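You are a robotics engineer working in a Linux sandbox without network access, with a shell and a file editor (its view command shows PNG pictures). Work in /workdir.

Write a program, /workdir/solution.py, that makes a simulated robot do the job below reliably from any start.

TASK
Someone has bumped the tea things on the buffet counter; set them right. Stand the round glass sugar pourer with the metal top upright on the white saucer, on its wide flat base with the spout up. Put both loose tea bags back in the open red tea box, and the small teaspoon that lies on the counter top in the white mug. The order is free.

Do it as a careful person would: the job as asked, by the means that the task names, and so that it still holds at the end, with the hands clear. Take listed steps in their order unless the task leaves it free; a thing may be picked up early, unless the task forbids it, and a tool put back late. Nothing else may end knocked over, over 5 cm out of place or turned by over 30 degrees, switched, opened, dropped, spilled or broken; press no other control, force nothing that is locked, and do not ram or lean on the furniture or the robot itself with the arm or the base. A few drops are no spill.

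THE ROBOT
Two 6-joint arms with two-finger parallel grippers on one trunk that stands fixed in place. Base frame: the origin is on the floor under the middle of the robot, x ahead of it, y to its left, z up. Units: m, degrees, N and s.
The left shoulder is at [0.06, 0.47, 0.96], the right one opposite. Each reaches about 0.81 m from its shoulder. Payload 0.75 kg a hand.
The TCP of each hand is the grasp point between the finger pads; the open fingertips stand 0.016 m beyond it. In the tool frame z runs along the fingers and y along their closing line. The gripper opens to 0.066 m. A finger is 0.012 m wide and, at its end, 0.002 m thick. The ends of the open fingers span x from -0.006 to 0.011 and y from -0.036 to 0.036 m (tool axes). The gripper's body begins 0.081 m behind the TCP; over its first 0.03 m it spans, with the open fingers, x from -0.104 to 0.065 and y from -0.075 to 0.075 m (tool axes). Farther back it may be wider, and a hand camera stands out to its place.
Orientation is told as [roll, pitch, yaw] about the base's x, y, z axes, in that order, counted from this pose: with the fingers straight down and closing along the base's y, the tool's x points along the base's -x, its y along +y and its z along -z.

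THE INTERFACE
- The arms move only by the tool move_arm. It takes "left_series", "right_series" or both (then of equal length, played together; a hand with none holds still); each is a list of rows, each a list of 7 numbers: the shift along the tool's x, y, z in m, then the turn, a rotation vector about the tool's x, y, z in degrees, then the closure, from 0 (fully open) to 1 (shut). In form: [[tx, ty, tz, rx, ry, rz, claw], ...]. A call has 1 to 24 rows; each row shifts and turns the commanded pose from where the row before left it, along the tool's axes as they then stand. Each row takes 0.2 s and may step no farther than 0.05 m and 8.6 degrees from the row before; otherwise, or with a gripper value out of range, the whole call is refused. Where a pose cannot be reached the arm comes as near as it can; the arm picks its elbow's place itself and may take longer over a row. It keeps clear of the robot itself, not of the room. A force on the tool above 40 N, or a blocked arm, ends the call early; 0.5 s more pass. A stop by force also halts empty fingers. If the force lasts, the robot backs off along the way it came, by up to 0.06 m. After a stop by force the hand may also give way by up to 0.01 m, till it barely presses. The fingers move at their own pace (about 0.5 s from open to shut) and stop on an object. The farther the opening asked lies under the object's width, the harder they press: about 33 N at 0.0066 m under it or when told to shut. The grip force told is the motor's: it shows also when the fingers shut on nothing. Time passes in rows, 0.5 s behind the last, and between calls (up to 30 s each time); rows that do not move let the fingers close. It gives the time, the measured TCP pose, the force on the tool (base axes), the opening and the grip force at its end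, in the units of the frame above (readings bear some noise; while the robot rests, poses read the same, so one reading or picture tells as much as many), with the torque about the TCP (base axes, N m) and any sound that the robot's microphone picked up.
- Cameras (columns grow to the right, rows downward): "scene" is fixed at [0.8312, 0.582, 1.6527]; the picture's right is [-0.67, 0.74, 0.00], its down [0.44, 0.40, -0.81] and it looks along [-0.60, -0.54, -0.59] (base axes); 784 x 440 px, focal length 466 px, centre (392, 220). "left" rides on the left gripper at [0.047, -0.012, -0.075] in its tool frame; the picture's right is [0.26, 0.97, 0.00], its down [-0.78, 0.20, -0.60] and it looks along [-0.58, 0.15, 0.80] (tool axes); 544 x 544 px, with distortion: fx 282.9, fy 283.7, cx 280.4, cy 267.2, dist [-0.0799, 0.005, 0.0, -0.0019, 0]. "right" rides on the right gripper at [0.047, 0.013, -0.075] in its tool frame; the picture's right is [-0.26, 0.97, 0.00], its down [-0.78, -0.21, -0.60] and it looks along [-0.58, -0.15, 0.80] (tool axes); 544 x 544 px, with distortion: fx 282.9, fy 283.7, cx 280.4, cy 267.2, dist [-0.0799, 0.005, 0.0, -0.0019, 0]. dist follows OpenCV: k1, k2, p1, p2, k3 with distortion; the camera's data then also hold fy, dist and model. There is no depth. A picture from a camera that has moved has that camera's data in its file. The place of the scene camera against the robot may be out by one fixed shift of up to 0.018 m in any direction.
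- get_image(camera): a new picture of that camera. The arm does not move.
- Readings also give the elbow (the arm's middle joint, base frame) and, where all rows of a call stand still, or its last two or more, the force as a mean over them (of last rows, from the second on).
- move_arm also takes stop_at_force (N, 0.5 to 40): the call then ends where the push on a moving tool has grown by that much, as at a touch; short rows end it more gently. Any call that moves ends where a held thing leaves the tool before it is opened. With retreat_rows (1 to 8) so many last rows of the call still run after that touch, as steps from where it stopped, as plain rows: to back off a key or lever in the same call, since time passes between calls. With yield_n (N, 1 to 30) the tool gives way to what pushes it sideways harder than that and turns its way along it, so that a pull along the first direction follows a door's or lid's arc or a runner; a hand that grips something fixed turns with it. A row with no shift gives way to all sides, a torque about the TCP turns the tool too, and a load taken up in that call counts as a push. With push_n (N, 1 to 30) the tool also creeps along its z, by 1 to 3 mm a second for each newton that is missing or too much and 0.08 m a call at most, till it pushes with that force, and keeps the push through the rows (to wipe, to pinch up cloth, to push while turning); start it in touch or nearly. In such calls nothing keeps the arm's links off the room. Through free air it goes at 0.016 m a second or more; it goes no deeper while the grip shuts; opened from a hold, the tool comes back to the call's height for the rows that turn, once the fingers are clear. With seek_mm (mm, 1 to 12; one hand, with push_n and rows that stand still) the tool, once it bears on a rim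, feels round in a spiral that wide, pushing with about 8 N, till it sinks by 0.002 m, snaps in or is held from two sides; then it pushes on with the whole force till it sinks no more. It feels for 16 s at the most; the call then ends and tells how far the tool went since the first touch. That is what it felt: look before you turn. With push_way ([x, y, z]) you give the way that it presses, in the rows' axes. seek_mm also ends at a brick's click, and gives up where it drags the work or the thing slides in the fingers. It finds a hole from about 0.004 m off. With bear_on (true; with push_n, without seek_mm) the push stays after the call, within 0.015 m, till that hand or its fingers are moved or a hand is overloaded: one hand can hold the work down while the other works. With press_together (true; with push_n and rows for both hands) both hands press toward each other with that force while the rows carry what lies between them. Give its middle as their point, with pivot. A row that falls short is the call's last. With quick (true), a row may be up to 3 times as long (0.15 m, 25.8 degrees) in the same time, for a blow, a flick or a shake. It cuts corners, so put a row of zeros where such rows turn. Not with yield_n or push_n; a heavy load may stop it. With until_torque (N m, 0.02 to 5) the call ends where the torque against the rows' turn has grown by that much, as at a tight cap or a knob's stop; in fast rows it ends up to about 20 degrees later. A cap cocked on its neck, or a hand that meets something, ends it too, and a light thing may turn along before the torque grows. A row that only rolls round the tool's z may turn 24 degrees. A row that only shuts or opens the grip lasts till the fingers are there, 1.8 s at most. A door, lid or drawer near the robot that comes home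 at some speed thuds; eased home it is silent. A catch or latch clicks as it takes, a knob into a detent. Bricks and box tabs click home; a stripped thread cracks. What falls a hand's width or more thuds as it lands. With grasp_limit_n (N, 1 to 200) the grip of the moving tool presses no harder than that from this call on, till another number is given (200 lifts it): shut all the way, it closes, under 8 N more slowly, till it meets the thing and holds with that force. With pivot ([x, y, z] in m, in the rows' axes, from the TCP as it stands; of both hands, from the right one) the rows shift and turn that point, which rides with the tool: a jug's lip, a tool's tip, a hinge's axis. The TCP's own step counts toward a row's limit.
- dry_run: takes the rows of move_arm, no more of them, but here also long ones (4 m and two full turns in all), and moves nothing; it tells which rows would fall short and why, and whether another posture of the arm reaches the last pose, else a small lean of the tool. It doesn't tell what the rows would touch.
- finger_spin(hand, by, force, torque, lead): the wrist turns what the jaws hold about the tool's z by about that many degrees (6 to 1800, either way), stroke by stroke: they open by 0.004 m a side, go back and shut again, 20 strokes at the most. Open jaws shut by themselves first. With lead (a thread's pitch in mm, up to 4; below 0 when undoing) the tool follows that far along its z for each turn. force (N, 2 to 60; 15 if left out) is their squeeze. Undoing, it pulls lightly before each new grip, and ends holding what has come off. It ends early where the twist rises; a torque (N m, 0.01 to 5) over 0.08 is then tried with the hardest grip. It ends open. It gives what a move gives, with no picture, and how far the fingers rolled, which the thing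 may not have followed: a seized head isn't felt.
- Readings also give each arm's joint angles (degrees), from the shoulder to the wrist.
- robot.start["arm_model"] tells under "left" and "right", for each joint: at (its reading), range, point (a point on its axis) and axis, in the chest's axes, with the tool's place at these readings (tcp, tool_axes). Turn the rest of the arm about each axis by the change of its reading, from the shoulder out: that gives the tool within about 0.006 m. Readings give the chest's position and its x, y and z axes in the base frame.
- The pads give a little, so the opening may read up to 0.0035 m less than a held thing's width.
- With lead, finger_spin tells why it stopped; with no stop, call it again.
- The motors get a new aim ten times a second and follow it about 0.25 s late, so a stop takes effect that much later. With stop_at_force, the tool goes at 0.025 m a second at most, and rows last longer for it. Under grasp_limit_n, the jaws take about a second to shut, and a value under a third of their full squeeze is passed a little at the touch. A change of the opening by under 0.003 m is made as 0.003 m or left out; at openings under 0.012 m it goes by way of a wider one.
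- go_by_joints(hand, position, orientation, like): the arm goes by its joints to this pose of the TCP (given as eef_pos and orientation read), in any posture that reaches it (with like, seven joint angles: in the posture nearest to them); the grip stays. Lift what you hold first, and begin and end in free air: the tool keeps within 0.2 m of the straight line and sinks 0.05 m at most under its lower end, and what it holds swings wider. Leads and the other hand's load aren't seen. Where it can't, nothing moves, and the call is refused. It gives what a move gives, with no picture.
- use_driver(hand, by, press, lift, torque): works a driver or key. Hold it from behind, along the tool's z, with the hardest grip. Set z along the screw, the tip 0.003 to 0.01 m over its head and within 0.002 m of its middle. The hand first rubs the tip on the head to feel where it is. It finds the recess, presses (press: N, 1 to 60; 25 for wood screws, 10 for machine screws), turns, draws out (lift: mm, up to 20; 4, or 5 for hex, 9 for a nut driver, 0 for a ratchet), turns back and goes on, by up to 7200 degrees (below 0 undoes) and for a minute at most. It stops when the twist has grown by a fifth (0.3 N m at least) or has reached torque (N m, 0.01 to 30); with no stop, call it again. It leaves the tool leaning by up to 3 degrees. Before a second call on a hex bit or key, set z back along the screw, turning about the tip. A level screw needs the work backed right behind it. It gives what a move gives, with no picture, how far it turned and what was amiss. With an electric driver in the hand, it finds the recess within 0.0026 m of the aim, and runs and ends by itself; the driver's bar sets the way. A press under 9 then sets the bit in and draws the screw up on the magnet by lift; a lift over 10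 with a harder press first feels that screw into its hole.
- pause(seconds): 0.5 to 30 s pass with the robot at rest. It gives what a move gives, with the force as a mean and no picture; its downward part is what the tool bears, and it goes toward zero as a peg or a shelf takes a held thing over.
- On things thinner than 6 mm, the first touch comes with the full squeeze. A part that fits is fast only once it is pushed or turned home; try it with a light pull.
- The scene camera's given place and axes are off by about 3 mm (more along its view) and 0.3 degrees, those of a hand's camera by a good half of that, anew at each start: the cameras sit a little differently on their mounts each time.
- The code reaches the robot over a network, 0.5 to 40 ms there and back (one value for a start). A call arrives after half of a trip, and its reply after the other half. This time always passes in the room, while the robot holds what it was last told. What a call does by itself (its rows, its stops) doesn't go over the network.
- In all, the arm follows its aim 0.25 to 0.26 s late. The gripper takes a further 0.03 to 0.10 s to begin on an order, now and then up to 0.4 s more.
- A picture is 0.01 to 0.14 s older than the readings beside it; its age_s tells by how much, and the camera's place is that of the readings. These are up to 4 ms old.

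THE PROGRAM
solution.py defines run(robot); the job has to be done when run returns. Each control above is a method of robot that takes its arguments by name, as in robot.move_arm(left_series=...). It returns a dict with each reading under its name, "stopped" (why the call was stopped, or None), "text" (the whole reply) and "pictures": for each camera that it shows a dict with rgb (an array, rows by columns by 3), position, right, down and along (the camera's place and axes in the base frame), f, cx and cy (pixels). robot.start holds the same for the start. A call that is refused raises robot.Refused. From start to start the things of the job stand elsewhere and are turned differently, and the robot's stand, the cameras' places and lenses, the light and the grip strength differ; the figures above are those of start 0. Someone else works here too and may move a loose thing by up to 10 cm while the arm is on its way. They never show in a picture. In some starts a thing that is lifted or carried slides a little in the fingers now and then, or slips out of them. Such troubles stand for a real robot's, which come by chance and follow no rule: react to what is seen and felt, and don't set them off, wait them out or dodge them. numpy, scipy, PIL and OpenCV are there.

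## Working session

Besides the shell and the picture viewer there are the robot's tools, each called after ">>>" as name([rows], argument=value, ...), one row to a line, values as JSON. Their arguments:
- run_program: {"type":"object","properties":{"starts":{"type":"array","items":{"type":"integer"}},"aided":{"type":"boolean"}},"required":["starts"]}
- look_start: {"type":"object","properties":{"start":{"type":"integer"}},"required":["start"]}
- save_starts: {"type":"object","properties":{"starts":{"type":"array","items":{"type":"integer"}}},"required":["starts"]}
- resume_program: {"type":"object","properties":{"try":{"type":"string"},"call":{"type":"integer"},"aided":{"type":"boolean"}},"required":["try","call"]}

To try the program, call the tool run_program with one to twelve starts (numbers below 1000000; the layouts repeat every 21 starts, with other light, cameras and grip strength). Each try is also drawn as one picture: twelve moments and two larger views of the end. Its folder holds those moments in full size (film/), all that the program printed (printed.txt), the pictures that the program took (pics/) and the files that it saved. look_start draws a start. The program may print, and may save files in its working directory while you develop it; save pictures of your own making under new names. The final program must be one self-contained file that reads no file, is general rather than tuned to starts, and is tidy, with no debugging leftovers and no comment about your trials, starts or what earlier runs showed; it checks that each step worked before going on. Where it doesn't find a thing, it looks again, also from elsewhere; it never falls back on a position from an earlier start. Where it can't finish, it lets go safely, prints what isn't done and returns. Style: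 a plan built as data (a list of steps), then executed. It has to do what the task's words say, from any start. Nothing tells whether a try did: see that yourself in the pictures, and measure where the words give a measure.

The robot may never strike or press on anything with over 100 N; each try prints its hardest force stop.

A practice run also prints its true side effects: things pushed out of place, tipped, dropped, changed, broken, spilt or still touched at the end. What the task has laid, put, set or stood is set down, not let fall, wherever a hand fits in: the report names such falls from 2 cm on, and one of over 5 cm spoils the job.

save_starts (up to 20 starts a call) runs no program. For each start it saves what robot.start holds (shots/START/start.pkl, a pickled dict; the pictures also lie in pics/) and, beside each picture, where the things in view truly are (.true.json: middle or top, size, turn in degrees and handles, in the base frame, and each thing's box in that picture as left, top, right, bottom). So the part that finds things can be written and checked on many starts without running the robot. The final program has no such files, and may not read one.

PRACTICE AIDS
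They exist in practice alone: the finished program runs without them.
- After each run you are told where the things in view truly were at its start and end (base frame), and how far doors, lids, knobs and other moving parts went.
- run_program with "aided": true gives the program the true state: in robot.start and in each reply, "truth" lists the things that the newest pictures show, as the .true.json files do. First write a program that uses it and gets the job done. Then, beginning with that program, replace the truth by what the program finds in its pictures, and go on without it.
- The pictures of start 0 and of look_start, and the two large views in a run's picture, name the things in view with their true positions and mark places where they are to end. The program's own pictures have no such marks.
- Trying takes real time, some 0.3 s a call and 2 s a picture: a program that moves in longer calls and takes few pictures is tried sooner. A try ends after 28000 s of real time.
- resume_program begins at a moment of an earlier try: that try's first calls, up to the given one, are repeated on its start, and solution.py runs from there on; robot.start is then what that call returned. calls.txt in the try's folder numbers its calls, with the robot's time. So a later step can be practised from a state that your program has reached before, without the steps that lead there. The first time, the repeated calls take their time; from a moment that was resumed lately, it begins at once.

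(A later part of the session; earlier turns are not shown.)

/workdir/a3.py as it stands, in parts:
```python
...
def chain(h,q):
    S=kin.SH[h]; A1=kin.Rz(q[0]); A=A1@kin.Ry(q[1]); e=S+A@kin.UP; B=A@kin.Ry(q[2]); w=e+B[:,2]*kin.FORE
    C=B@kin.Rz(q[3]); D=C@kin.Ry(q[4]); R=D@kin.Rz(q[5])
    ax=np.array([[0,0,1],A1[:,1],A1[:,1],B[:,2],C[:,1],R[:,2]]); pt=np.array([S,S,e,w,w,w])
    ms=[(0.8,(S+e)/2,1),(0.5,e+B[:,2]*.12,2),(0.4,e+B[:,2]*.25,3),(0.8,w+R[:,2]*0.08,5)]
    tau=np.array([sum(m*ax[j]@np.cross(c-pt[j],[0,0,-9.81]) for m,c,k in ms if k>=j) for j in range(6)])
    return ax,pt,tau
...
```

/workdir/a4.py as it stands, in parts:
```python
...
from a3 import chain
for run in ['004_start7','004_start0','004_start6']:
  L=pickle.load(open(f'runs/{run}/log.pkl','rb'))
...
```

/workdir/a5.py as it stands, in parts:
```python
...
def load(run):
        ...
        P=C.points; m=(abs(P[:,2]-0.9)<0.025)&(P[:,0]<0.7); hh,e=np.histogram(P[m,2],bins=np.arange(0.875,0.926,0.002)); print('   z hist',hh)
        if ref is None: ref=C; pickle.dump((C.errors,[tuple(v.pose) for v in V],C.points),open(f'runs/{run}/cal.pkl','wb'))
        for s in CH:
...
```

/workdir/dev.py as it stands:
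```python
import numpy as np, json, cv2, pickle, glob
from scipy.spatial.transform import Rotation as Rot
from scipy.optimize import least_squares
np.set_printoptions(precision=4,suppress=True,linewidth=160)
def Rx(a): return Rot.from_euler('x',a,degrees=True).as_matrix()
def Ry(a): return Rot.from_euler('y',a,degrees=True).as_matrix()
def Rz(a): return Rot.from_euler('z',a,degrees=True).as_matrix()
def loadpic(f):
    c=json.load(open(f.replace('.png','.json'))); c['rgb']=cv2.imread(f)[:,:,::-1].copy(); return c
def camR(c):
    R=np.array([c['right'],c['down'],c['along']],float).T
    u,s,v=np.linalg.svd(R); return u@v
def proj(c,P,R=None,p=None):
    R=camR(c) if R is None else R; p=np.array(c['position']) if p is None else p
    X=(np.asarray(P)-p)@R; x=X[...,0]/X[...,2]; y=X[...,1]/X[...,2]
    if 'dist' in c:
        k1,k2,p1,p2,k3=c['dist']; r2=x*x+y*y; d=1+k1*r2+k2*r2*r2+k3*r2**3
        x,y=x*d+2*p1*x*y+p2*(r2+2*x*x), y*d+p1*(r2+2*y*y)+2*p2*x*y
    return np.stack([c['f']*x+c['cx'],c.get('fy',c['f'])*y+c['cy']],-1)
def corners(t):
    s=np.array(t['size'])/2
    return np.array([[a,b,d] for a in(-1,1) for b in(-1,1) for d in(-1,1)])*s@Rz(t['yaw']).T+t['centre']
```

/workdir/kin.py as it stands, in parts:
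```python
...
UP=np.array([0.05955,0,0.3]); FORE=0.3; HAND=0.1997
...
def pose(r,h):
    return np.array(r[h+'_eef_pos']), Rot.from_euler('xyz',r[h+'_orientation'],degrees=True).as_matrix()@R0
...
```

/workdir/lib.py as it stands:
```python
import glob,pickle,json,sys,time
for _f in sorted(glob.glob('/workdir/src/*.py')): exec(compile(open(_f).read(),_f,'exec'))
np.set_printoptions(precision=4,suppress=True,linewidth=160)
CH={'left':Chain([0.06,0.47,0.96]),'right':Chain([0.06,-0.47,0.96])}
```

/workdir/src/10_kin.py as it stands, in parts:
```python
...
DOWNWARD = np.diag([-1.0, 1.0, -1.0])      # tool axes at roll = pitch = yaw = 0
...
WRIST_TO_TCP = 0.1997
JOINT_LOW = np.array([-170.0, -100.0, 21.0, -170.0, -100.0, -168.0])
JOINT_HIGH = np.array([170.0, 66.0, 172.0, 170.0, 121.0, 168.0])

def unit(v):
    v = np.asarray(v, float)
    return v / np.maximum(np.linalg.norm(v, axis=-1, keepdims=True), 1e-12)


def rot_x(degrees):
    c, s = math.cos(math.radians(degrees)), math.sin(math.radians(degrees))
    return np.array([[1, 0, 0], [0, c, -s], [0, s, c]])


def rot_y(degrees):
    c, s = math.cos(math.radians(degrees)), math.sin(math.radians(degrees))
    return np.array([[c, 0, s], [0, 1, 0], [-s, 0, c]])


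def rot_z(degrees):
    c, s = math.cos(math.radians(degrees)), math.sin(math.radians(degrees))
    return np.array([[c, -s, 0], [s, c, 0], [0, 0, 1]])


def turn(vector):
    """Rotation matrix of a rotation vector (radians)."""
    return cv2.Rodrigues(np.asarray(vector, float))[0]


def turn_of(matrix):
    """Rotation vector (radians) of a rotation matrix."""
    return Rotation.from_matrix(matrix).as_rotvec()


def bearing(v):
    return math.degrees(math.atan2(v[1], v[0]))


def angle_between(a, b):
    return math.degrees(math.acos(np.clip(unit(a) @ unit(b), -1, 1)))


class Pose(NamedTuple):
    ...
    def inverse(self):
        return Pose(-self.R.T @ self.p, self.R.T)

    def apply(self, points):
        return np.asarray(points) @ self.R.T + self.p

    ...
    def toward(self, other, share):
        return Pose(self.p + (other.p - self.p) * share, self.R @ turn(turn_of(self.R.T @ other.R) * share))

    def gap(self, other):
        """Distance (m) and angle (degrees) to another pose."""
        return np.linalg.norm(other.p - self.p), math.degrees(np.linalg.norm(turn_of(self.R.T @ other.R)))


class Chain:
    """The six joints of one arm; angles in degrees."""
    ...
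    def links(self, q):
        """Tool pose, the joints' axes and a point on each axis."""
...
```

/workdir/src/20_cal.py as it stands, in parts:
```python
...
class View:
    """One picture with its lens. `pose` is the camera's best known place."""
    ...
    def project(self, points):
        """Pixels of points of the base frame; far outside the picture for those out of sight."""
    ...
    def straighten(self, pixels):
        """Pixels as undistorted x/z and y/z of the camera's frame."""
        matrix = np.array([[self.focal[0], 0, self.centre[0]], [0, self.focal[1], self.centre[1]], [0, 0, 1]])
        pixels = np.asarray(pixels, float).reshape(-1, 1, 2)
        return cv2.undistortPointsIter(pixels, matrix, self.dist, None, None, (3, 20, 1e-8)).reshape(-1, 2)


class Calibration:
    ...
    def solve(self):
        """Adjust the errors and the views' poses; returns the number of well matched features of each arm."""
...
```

View /workdir/pics/m1.png

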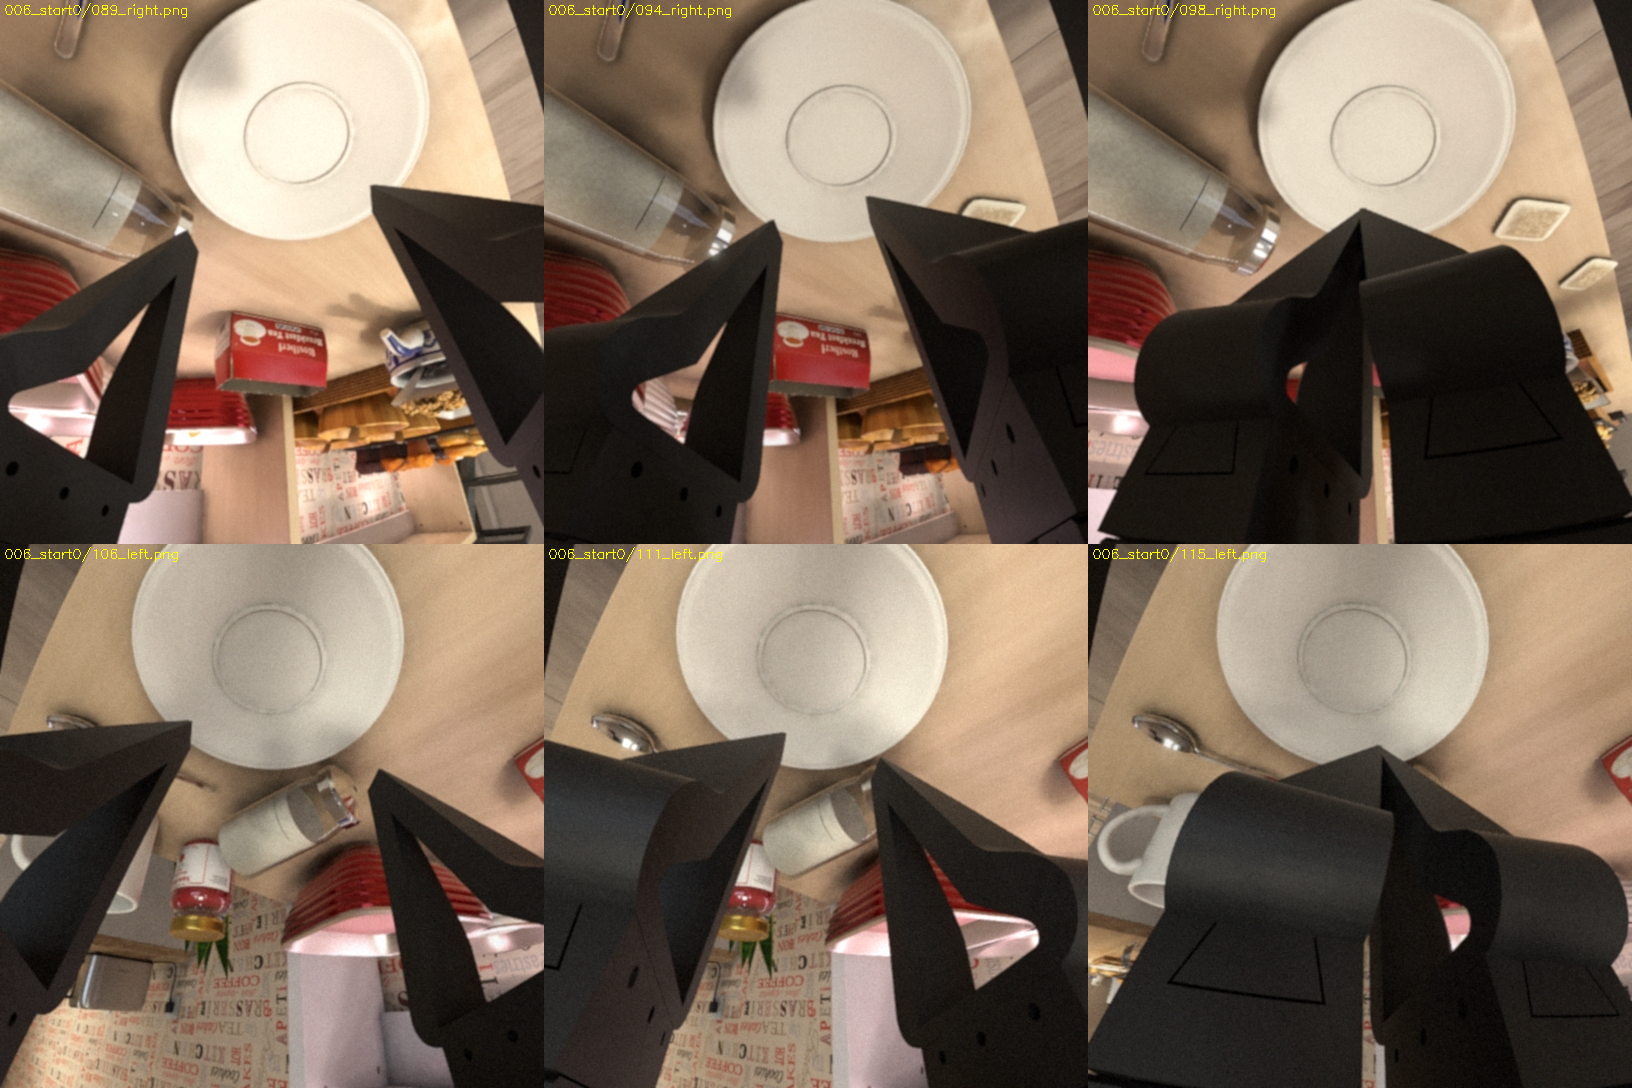

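```bash
cd /workdir; cat > a8.py <<'E'
from lib import *
import kin
O,L=pickle.load(open('runs/006_start0/log.pkl','rb')); recs=[r for r in L if 'pic' in r]
def tv(r):
    v=View(r['pic']); tool=Pose(*kin.pose(r['r'],r['h'])); v.pose=tool.inverse()@v.pose; return v,r['r'][r['h']+'_gripper_width']
def tri(obs,sgn):
    A=np.zeros((3,3)); b=np.zeros(3)
    for k,px in obs:
        v,w=tv(recs[k]); d=unit(v.pose.R@np.r_[v.straighten(px)[0],1]); M=np.eye(3)-np.outer(d,d); A+=M; b+=M@(v.pose.p-[0,sgn*w/2,0])
    return np.linalg.solve(A,b)*1000
print('tipL near',tri([(0,(191,229)),(2,(230,220)),(4,(274,209))],-1))
print('tipL far',tri([(0,(198,253)),(2,(239,243))],-1))
print('tipR near',tri([(0,(371,185)),(2,(322,197)),(4,(274,209))],1))
print('tipR far',tri([(0,(372,213)),(2,(325,222))],1))
print('rootL far',tri([(0,(150,492)),(2,(211,490)),(4,(283,490))],-1))
print('holeL',tri([(0,(133,483)),(2,(196,481)),(4,(271,476))],-1))
print('holeL apex',tri([(0,(176,275)),(2,(222,265))],-1))
print('bumpL',tri([(2,(90,400)),(4,(199,385))],-1))
print('screw',tri([(0,(12,469)),(2,(92,469)),(4,(205,464))],-1))
# space carving of the left finger from both cameras, all openings
xs=np.arange(-0.05,0.06,0.002); ys=np.arange(-0.002,0.06,0.002); zs=np.arange(-0.085,0.022,0.002)
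G=np.stack(np.meshgrid(xs,ys,zs,indexing='ij'),-1); occ=np.ones(G.shape[:3],bool); seen=np.zeros_like(occ)
for r in recs:
    v,w=tv(r); dark=cv2.dilate((cv2.GaussianBlur(v.rgb.max(2),(0,0),1)<90).astype(np.uint8),np.ones((7,7)))>0
    for s in(-1,1):
        uv=v.project((G+[0,w/2,0])*[1,s,1]).round().astype(int); ins=((uv>=0)&(uv<544)).all(-1); uv=uv.clip(0,543)
        occ&=~ins|dark[uv[...,1],uv[...,0]]; seen|=ins
occ&=seen
for k in range(0,len(zs),3):
    i,j=np.nonzero(occ[:,:,k])
    if len(i): print('z %.3f x %.3f..%.3f y ..%.3f'%(zs[k],xs[i.min()],xs[i.max()],ys[j.max()]), ' inner face x', xs[np.nonzero(occ[:,1,k])[0]][[0,-1]] if occ[:,1,k].any() else '')
E
python3 a8.py
cat > a9.py <<'E'
from lib import *
from a5 import load
run='004_start0'
V,L=load(run); err,poses,P=pickle.load(open(f'runs/{run}/cal.pkl','rb'))
c=np.array([0.464,-0.062,0.931+0.004]); ax=rot_z(169)@rot_x(93)@UP; print(ax)
T=[]
for v,p in zip(V,poses):
    v.pose=Pose(*p); d=v.pose.p-c; side=unit(np.cross(ax,d))
    S,A=np.meshgrid(np.arange(-0.05,0.05,0.0003),np.arange(-0.085,0.085,0.0003),indexing='ij')
    uv=v.project(c+S[...,None]*side+A[...,None]*ax).astype(np.float32)
    fr=cv2.remap(v.free.astype(np.uint8),uv,None,cv2.INTER_NEAREST).mean()
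    im=cv2.remap(v.rgb,uv,None,cv2.INTER_CUBIC)[:,:,::-1].copy()
    for a in range(-80,81,10): cv2.line(im,(int((a+85)/0.3),0),(int((a+85)/0.3),12 if a else 25),(0,255,0))
    for a in range(-40,41,10): cv2.line(im,(0,int((a+50)/0.3)),(12 if a else 25,int((a+50)/0.3)),(0,255,0)); cv2.line(im,(555,int((a+50)/0.3)),(566,int((a+50)/0.3)),(0,255,0))
    cv2.putText(im,'%.0f %.2f'%(angle_between(d,ax),np.linalg.norm(d)),(20,320),0,0.6,(0,255,255))
    T.append((fr-abs(angle_between(d,ax)-90)/200,im))
T.sort(key=lambda t:-t[0]); I=[t[1] for t in T[:6]]
cv2.imwrite('pics/m1.png',np.vstack([np.hstack(I[:3]),np.hstack(I[3:])]))
E
python3 a9.py
```

```text
tipL near [ 4.8676 -2.2302 20.3369]
tipL far [-2.4065 -0.8899 14.3437]
tipR near [ 8.0043 -1.0613 13.4527]
tipR far [-1.3124 -1.7008 12.7772]
rootL far [-23.3821  -6.568  -56.6775]
holeL [-17.4452  -7.5622 -56.0706]
holeL apex [-0.3184 -4.1653 -0.8785]
bumpL [ 19.301   -5.8908 -56.6879]
screw [ 11.989   -7.3257 -62.9431]
z -0.073 x -0.016..0.044 y ..0.038  inner face x [-0.002  0.044]
z -0.067 x -0.050..0.046 y ..0.058  inner face x [0.028 0.04 ]
z -0.061 x -0.050..0.036 y ..0.058  inner face x 
z -0.055 x -0.050..0.048 y ..0.058  inner face x 
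z -0.049 x -0.050..0.048 y ..0.058  inner face x 
z -0.043 x -0.050..0.048 y ..0.058  inner face x 
z -0.037 x -0.050..0.048 y ..0.058  inner face x 
z -0.031 x -0.050..0.048 y ..0.058  inner face x 
z -0.025 x -0.050..0.048 y ..0.058  inner face x 
z -0.019 x -0.050..0.048 y ..0.058  inner face x [0.014 0.016]
z -0.013 x -0.050..0.048 y ..0.058  inner face x [0.004 0.012]
z -0.007 x -0.050..0.014 y ..0.056  inner face x [-0.002  0.014]
z -0.001 x -0.050..0.012 y ..0.056  inner face x [-0.002  0.012]
z 0.005 x -0.050..0.010 y ..0.058  inner face x [0.   0.01]
z 0.011 x -0.050..0.008 y ..0.058  inner face x [0.    0.008]
z 0.017 x -0.050..0.004 y ..0.058  inner face x 
[ 0.1905  0.9803 -0.0523]
```

View /workdir/pics/m1.png

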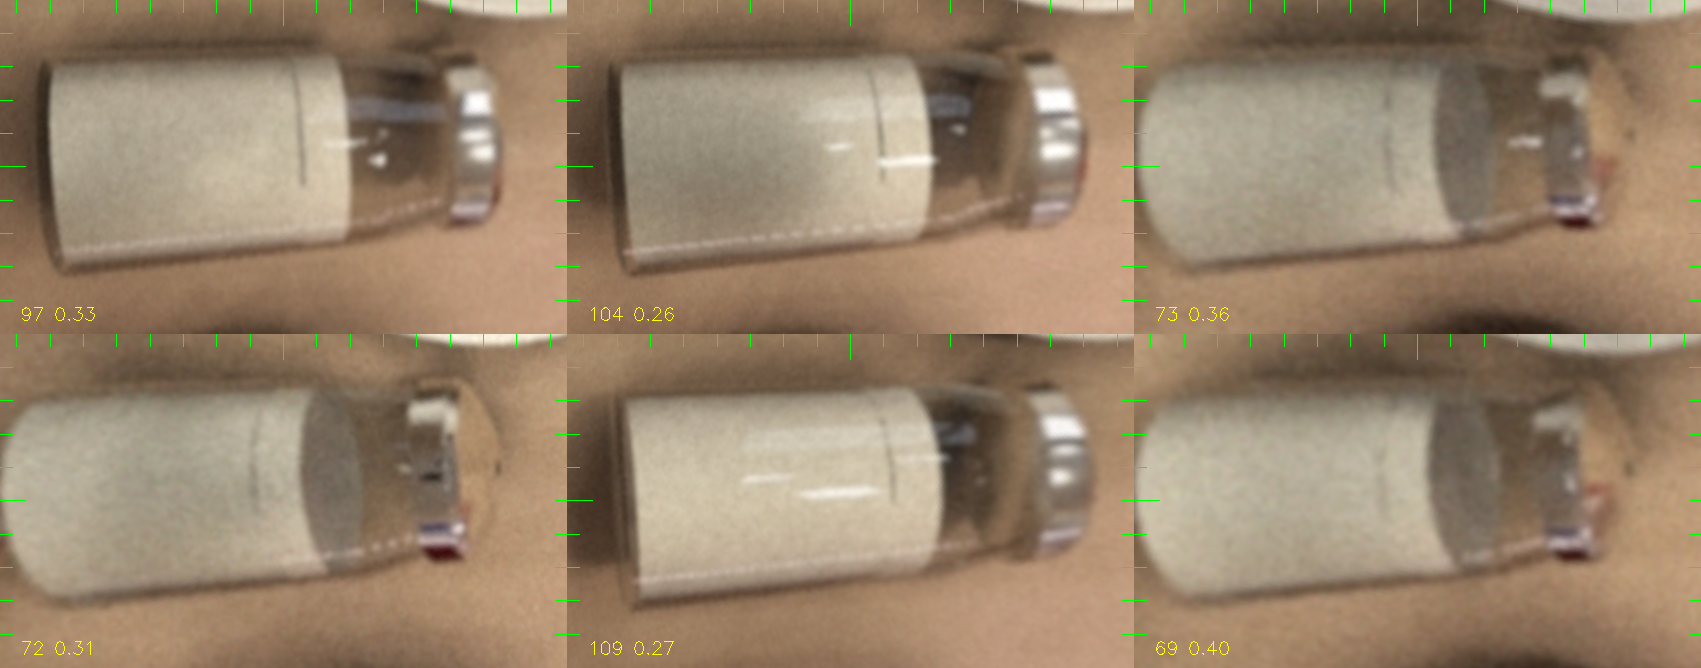

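```bash
cd /workdir
cat > a10.py <<'E'
from lib import *
import kin
O,L=pickle.load(open('runs/006_start0/log.pkl','rb')); recs=[r for r in L if 'pic' in r]
def tv(r):
    v=View(r['pic']); tool=Pose(*kin.pose(r['r'],r['h'])); v.pose=tool.inverse()@v.pose; return v,r['r'][r['h']+'_gripper_width']
BLADE=np.array([[x,y,z] for z,xs,ys in ((0.016,(-0.003,0.007),(0.0,0.003)),(-0.06,(-0.024,0.022),(0.005,0.042)),(-0.03,(-0.014,0.018),(0.003,0.030)),(-0.08,(-0.024,0.022),(0.005,0.042))) for x in xs for y in ys])
BULGE=np.array([[0.016+0.016*np.cos(a),y,-0.042+0.016*np.sin(a)] for a in np.radians(np.arange(0,360,30)) for y in (0.008,0.042)]+[[0.026,y,-0.08] for y in (0.008,0.042)])
I=[]
for k in (0,2,4,5,7,9):
    v,w=tv(recs[k]); im=(255*(v.rgb[:,:,::-1]/255)**0.6).astype(np.uint8).copy()
    for s in (-1,1):
        for P,c in ((BLADE,(0,255,0)),(BULGE,(0,0,255))):
            P=(P+[0,w/2,0])*[1,s,1]; Q=(P[:,None,None]+(P[None,:,None]-P[:,None,None])*np.linspace(0,1,12)[:,None]).reshape(-1,3)
            uv=v.project(Q); uv=uv[uv[:,0]>-900]; cv2.polylines(im,[cv2.convexHull(uv.astype(np.int32))],True,c)
    I.append(im)
cv2.imwrite('pics/m1.png',np.vstack([np.hstack(I[:3]),np.hstack(I[3:])]))
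E
python3 a10.py
```

```text
(no output)
```

View /workdir/pics/m1.png

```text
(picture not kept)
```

```bash
cd /workdir; cat > a11.py <<'E'
from lib import *
import kin
O,L=pickle.load(open('runs/006_start0/log.pkl','rb')); recs=[r for r in L if 'pic' in r]
cal=pickle.load(open('runs/004_start0/cal.pkl','rb'))[0]
def tv(r):
    v=View(r['pic']); tool=Pose(*kin.pose(r['r'],r['h'])); m=tool.inverse()@v.pose; e=cal[r['h']]; v.pose=Pose(m.p+e[6:9],turn(e[9:])@m.R)
    dark=cv2.GaussianBlur(v.rgb.max(2),(0,0),1)<85
    n,lab,st,_=cv2.connectedComponentsWithStats(cv2.morphologyEx(dark.astype(np.uint8),cv2.MORPH_OPEN,np.ones((5,5))))
    dark=np.isin(lab,[i for i in range(1,n) if st[i,4]>15000]); dark=ndimage.binary_fill_holes(np.pad(dark,((0,1),(0,0)),constant_values=1))[:-1]
    return v,r['r'][r['h']+'_gripper_width'],dark
D=[tv(r) for r in recs]
def parts(x):
    B=np.array([[a,y,z] for z,xs,ys in ((0.016,(-0.003,0.007),(0.0,0.003)),(-0.055,(x[0],x[1]),(x[2],x[3]))) for a in xs for y in ys])
    U=np.array([[x[4]+x[6]*np.cos(a),y,x[5]+x[6]*np.sin(a)] for a in np.radians(np.arange(0,360,45)) for y in (x[7],x[8])]+[[a,y,-0.08] for a in (x[0],x[9]) for y in (x[7],x[8])])
    return B,U
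def mask(v,w,x):
    m=np.zeros((544,544),np.uint8)
    for s in (-1,1):
        for P in parts(x):
            P=(P+[0,w/2,0])*[1,s,1]; Q=(P[:,None,None]+(P[None,:,None]-P[:,None,None])*np.linspace(0,1,6)[:,None]).reshape(-1,3)
            uv=v.project(Q); uv=uv[uv[:,0]>-900]
            if len(uv)>2: cv2.fillConvexPoly(m,cv2.convexHull(uv.astype(np.int32)),1)
    return m>0
def cost(x):
    c=0
    for v,w,d in D:
        m=mask(v,w,x); c+=(m&~d).sum()+2*(d&~m).sum()
    return c
x=np.array([-0.022,0.016,0.005,0.034,0.018,-0.054,0.011,0.010,0.034,0.024]); best=cost(x)
for st in (0.002,0.002,0.001,0.001,0.001):
    for i in range(10):
        for s in(-st,st):
            while True:
                y=x.copy(); y[i]+=s; c=cost(y)
                if c<best: best,x=c,y
                else: break
print(x,best)
I=[]
for k in (0,2,4,5,7,9):
    v,w,d=D[k]; m=mask(v,w,x); I.append(cv2.resize(np.dstack([m*255,d*255,d*255]).astype(np.uint8),None,fx=.5,fy=.5))
cv2.imwrite('pics/m1.png',np.vstack([np.hstack(I[:3]),np.hstack(I[3:])]))
E
python3 a11.py
```

```text
[-0.03   0.023  0.009  0.032  0.018 -0.052  0.011  0.003  0.024  0.02 ] 190068
```

View /workdir/pics/m1.png

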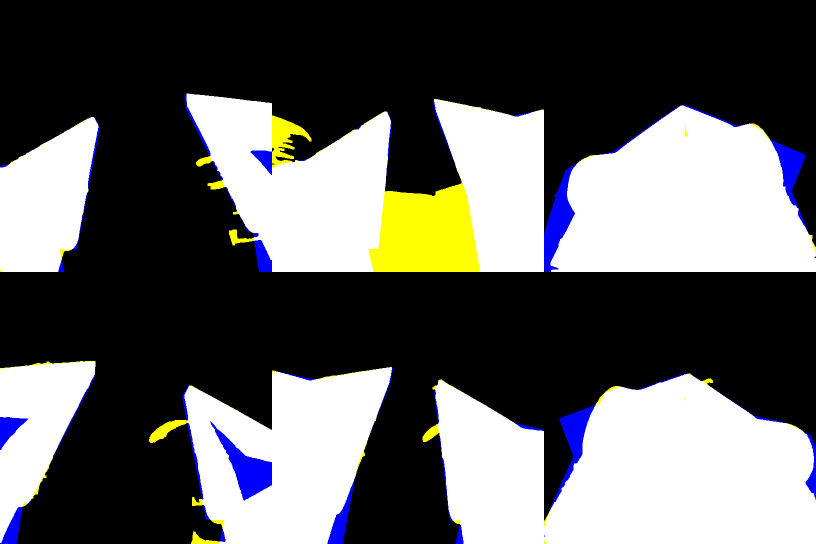

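```bash
cd /workdir; df -h . | tail -1; cat > src/30_arm.py <<'E'
# ---------------------------------------------------------------- arms

FULL_OPENING = 0.066
FINGERTIP = 0.016
# One finger as two convex parts, in tool axes, with y counted outward from its tip's inner face.
FINGER_PARTS = (
    np.array([[x, y, z] for z, xs, ys in ((FINGERTIP, (-0.003, 0.007), (0.0, 0.003)),
                                          (-0.055, (-0.027, 0.023), (0.007, 0.031))) for x in xs for y in ys]),
    np.array([[0.018 + 0.011 * math.cos(a), y, -0.052 + 0.011 * math.sin(a)]
              for a in np.radians(np.arange(0, 360, 45)) for y in (0.004, 0.025)]
             + [[x, y, -0.08] for x in (-0.027, 0.022) for y in (0.004, 0.025)]),
)


def finger_points(opening, steps):
    """Point sets that fill the convex parts of both fingers."""
    for part, sign in itertools.product(FINGER_PARTS, (-1, 1)):
        corners = (part + [0, opening / 2, 0]) * [1, sign, 1]
        first, second = np.triu_indices(len(corners), 1)
        shares = np.linspace(0, 1, steps)[:, None, None]
        yield (corners[first] * (1 - shares) + corners[second] * shares).reshape(-1, 3)


class Arm:
    """One arm. Poses and joints given to it are true ones: it allows for the joints' offsets, sag and friction."""

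    def __init__(self, robot, side):
        self.robot, self.side = robot, side
        start = robot.start
        model = start["arm_model"][side]
        self.chain = Chain(np.add(start["chest position"], model["point"][1]))
        self.signs = np.array([1, 1, 1, 1, 1, 1] if model["axis"][0][2] > 0 else [-1, 1, 1, -1, 1, -1])
        self.offsets = np.zeros(6)
        self.trim = np.zeros(6)
        self.claw = 0.0
        self.read(start)
        self.aim = self.reading.copy()
        self.home = self.reading.copy()
        self.mount = self.chain.pose(self.reading).inverse() @ View(start["pictures"][side]).pose

    def read(self, reply):
        side = self.side
        self.reply = reply
        axes = Rotation.from_euler("xyz", reply[side + "_orientation"], degrees=True).as_matrix() @ DOWNWARD
        coarse = np.delete(reply[side + "_joint angles"], 2) * self.signs
        fine = self.chain.solve(Pose(np.array(reply[side + "_eef_pos"]), axes))
        self.reading = fine if fine is not None and np.abs(fine - coarse).max() < 0.6 else coarse
        self.opening = reply[side + "_gripper_width"]
        self.force = np.array(reply[side + "_contact_force"])

    @property
    def joints(self):
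        return self.reading + self.offsets

    @property
    def tool(self):
        return self.chain.pose(self.joints)

    def solve(self, pose):
        """True joints for a pose, or None where the arm has no comfortable posture for it."""
        q = self.chain.solve(pose)
        if q is None or np.any(q - self.offsets < JOINT_LOW) or np.any(q - self.offsets > JOINT_HIGH):
            return None
        return q

    def leaning(self, place, lean, roll):
        """Pose at a place with the fingers leaning away from the shoulder and rolled about their length."""
        place = np.asarray(place, float)
        return Pose(place, rot_z(bearing(place - self.chain.shoulder)) @ rot_y(-lean) @ DOWNWARD @ rot_z(roll))

    def line(self, goal, start=None):
        """Joints along the straight way to a pose, or None if some part of it is out of reach."""
        start = start or self.tool
        distance, angle = start.gap(goal)
        steps = max(1, math.ceil(distance / 0.012), math.ceil(angle / 4))
        path = [self.chain.solve(start)] + [self.solve(start.toward(goal, k / steps)) for k in range(1, steps + 1)]
        if any(q is None for q in path) or np.abs(np.diff(path, axis=0)).max() > 30:
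            return None
        return path[1:]

    def dead_band(self, q):
        """Middle and half width of the range in which each joint comes to rest about its command."""
        tool, _, points = self.chain.links(q)
        reach = np.linalg.norm((np.array([points[2], points[3], tool.p]) - self.chain.shoulder)[:, :2], axis=1)
        load = reach @ [7.0, 7.5, 3.0] if q[1] > -10 else reach[1:] @ [7.5, 3.0]
        return (np.array([0, 0.175 * load, -0.08, 0, 0.3, 0]),
                np.array([0.16, 0.55 + 0.095 * load, 0.55, 0.22, 0.3, 0.15]))

    def commands(self, path):
        """Motor commands that make the soft joints follow a path of true joints."""
        held, command = self.joints, self.aim
        for q in path:
            middle, width = self.dead_band(q)
            moving = np.abs(q - held) > 0.07
            command = np.where(moving, q - self.offsets - middle + width * np.sign(q - held) + self.trim, command)
            command[2] = max(command[2], JOINT_LOW[2] - 3)
            held = np.where(moving, q, held)
            yield command

    def timed(self, path, speed):
        """The path resampled to one point a row, starting and ending gently; speed is the share of the limit."""
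        path = np.array([self.joints, *path])
        poses = [self.chain.pose(q) for q in path]
        gaps = np.array([a.gap(b) for a, b in zip(poses, poses[1:])])
        length = np.r_[0, np.cumsum(np.max(np.c_[gaps / [0.036, 7.0], np.abs(np.diff(path, axis=0)) / 10], 1) + 1e-6)]
        rows = math.ceil(length[-1] / speed * 1.2)
        time = np.arange(1, rows + 1) / rows
        done = length[-1] * (time - 0.6 * np.sin(2 * np.pi * time) / (2 * np.pi) * min(1, 4 / rows))
        return np.array([np.interp(done, length, joint) for joint in path.T]).T

    def send(self, commands, still=0, **options):
        """Play commands; returns the reason if the robot stopped early."""
        rows, aims, last = [], [], self.aim
        for command in commands:
            distance, angle = self.chain.pose(last).gap(self.chain.pose(command))
            parts = max(1, math.ceil(distance / 0.044), math.ceil(angle / 7.8))
            aims += [last + (command - last) * k / parts for k in range(1, parts + 1)]
            last = command
        aims += [last] * still
        for before, after in zip([self.aim] + aims, aims):
            step = self.chain.pose(before).inverse() @ self.chain.pose(after)
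            rows.append([*step.p.tolist(), *np.degrees(turn_of(step.R)).tolist(), self.claw])
        for first in range(0, len(rows), 24):
            reply = self.robot.move_arm(**{self.side + "_series": rows[first:first + 24]}, **options)
            self.read(reply)
            if reply["stopped"]:
                self.aim = self.reading.copy()
                return reply["stopped"]
            self.aim = aims[min(first + 24, len(aims)) - 1]
        return None

    def follow(self, path, speed=1.0, still=0, **options):
        return self.send(list(self.commands(self.timed(path, speed))), still, **options)

    def synchronise(self):
        """Give the motors a command that is known exactly, at the present place."""
        aim = self.reading - self.dead_band(self.reading)[0]
        pose = self.chain.pose(aim)
        angles = Rotation.from_matrix(pose.R @ DOWNWARD).as_euler("xyz", degrees=True)
        try:
            self.read(self.robot.go_by_joints(hand=self.side, position=pose.p.tolist(), orientation=angles.tolist(),
                                              like=self.reply[self.side + "_joint angles"]))
        except self.robot.Refused:
            pass
        self.aim = aim

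    def settle(self, goal, tolerance=0.0015, tries=4):
        """Correct small errors in free air; returns the distance that is left."""
        q = self.chain.solve(goal)
        for _ in range(tries):
            distance, angle = self.tool.gap(goal)
            if q is None or (distance < tolerance and angle < 1.0):
                break
            if self.follow([q], speed=0.15, still=1):
                break
            self.trim = np.clip(self.trim + 0.6 * (q - self.joints), -1.2, 1.2)
        return self.tool.gap(goal)[0]

    def set_opening(self, opening, still=3, **options):
        self.claw = float(np.clip(1 - opening / FULL_OPENING, 0, 1))
        return self.send([], still, **options)

    def look(self):
        """A picture of the hand camera, with the fingers masked."""
        view = View(self.robot.get_image(camera=self.side)["pictures"][self.side])
        joints = self.chain.solve(view.pose @ self.mount.inverse())
        view.side, view.mount = self.side, self.mount
        view.joints = joints if joints is not None and np.abs(joints - self.reading).max() < 2 else self.reading
        tool = view.pose @ self.mount.inverse()
        hidden = np.zeros(view.free.shape, np.uint8)
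        for points in finger_points(self.opening, 6):
            pixels = view.project(tool.apply(points))
            cv2.fillConvexPoly(hidden, cv2.convexHull(pixels[pixels[:, 0] > -900].astype(np.int32)), 1)
        view.free = cv2.dilate(hidden, cv2.getStructuringElement(cv2.MORPH_ELLIPSE, (25, 25))) == 0
        return view
E
sed -i 's/JOINT_LOW = np.array(\[-170.0, -100.0, 21.0, -170.0, -100.0, -168.0\])/JOINT_LOW = np.array([-170.0, -100.0, 24.0, -150.0, 12.0, -168.0])/; s/JOINT_HIGH = np.array(\[170.0, 66.0, 172.0, 170.0, 121.0, 168.0\])/JOINT_HIGH = np.array([170.0, 66.0, 172.0, 150.0, 121.0, 168.0])/' src/10_kin.py
python3 - <<'E'
from lib import *
from a3 import chain
import kin
# fit gravity torque as function of signed radial reaches
rng=np.random.default_rng(0); A=[];b=[]
for k in range(300):
    q=np.array([0,rng.uniform(-30,45),rng.uniform(25,115),rng.uniform(-30,30),rng.uniform(30,110),0]); t,ax,pt=CH['right'].links(q)
    A.append([pt[2][0]-.06,pt[3][0]-.06,t.p[0]-.06]); b.append(chain('right',q)[2][1])
x=np.linalg.lstsq(np.array(A),b,rcond=None); print(x[0],x[1])
E
cat > rec.py <<'E'


# ---- development recorder
import pickle as _pickle, time as _time
NOTE=[]
def note(*a): NOTE.append(' '.join(str(np.round(x,4)) if isinstance(x,(np.ndarray,float)) else str(x) for x in a))
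class Rec:
    def __init__(s,robot): s._r=robot; s.start=robot.start; s.Refused=robot.Refused; s.log=[('start',{},robot.start)]
    def __getattr__(s,n):
        def f(**k):
            r=getattr(s._r,n)(**k); s.log.append((n,k,r))
            if r.get('stopped'): note('  STOPPED call',len(s.log)-1,r['stopped'])
            extra=[l for l in r['text'].split('\n') if not l.startswith(('time','left_','right_','chest','taken'))]
            if extra: note('  TEXT',len(s.log)-1,extra)
            return r
        return f
_run=run
def run(robot):
    global REC
    np.set_printoptions(precision=4,suppress=True,linewidth=200)
    REC=R=Rec(robot)
    try: _run(R)
    finally:
        _pickle.dump(R.log,open('log.pkl','wb')); open('notes.txt','w').write('\n'.join(NOTE)+'\n')
E
cat > exp.py <<'E'
SURVEY = (((0.36, -0.36, 1.15), 0, -40), ((0.44, -0.16, 1.11), 10, 0), ((0.31, -0.20, 1.14), 0, 45), ((0.33, -0.02, 1.14), 15, 60),
          ((0.47, -0.06, 1.13), 30, 115), ((0.52, -0.20, 1.15), 25, 155))
def run(robot):
    for side,m in (('right',1),('left',-1)):
        a=Arm(robot,side); a.synchronise()
        for (x,y,z),lean,roll in SURVEY:
            g=a.leaning((x,y*m,z),lean,roll*m); q=a.solve(g)
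            a.follow([a.joints+(q-a.joints)*k/10 for k in range(1,11)],still=3); e=a.tool.p-g.p; dq=a.joints-q
            n=len(REC.log)
            if roll in (0,60,155): a.settle(g)
            note(side,e*1000,dq,'settled',len(REC.log)-n,(a.tool.p-g.p)*1000,a.trim)
            a.look()
        a.follow([a.joints+(a.home-a.joints)*k/10 for k in range(1,11)])
E
cat > build.sh <<'E'
#!/bin/bash
# build.sh [exp.py] : dev build with recorder
cd /workdir; (for f in src/*.py $1; do cat $f; echo; echo; done; cat rec.py) > solution.py
E
chmod +x build.sh
```

```text
/dev/vda        252G  1.8G   80G   3% /
[7.521  9.9361 3.1439] [0.]
```

```bash
cd /workdir; ls; cat build.sh; cat rec.py; cat lib.py
```

```text
a1.py
a10.py
a11.py
a2.py
a3.py
a4.py
a5.py
a6.py
a7.py
a8.py
a9.py
ba.py
build.sh
dev.py
exp.py
head.py
kin.py
lib.py
mont.py
pics
rec.py
runs
shots
solution.py
src
start0
summ.py
#!/bin/bash
# build.sh [exp.py] : dev build with recorder
cd /workdir; (for f in src/*.py $1; do cat $f; echo; echo; done; cat rec.py) > solution.py


# ---- development recorder
import pickle as _pickle, time as _time
NOTE=[]
def note(*a): NOTE.append(' '.join(str(np.round(x,4)) if isinstance(x,(np.ndarray,float)) else str(x) for x in a))
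class Rec:
    def __init__(s,robot): s._r=robot; s.start=robot.start; s.Refused=robot.Refused; s.log=[('start',{},robot.start)]
    def __getattr__(s,n):
        def f(**k):
            r=getattr(s._r,n)(**k); s.log.append((n,k,r))
            if r.get('stopped'): note('  STOPPED call',len(s.log)-1,r['stopped'])
            extra=[l for l in r['text'].split('\n') if not l.startswith(('time','left_','right_','chest','taken'))]
            if extra: note('  TEXT',len(s.log)-1,extra)
            return r
        return f
_run=run
def run(robot):
    global REC
    np.set_printoptions(precision=4,suppress=True,linewidth=200)
    REC=R=Rec(robot)
    try: _run(R)
    finally:
        _pickle.dump(R.log,open('log.pkl','wb')); open('notes.txt','w').write('\n'.join(NOTE)+'\n')
import glob,pickle,json,sys,time
for _f in sorted(glob.glob('/workdir/src/*.py')): exec(compile(open(_f).read(),_f,'exec'))
np.set_printoptions(precision=4,suppress=True,linewidth=160)
CH={'left':Chain([0.06,0.47,0.96]),'right':Chain([0.06,-0.47,0.96])}
```

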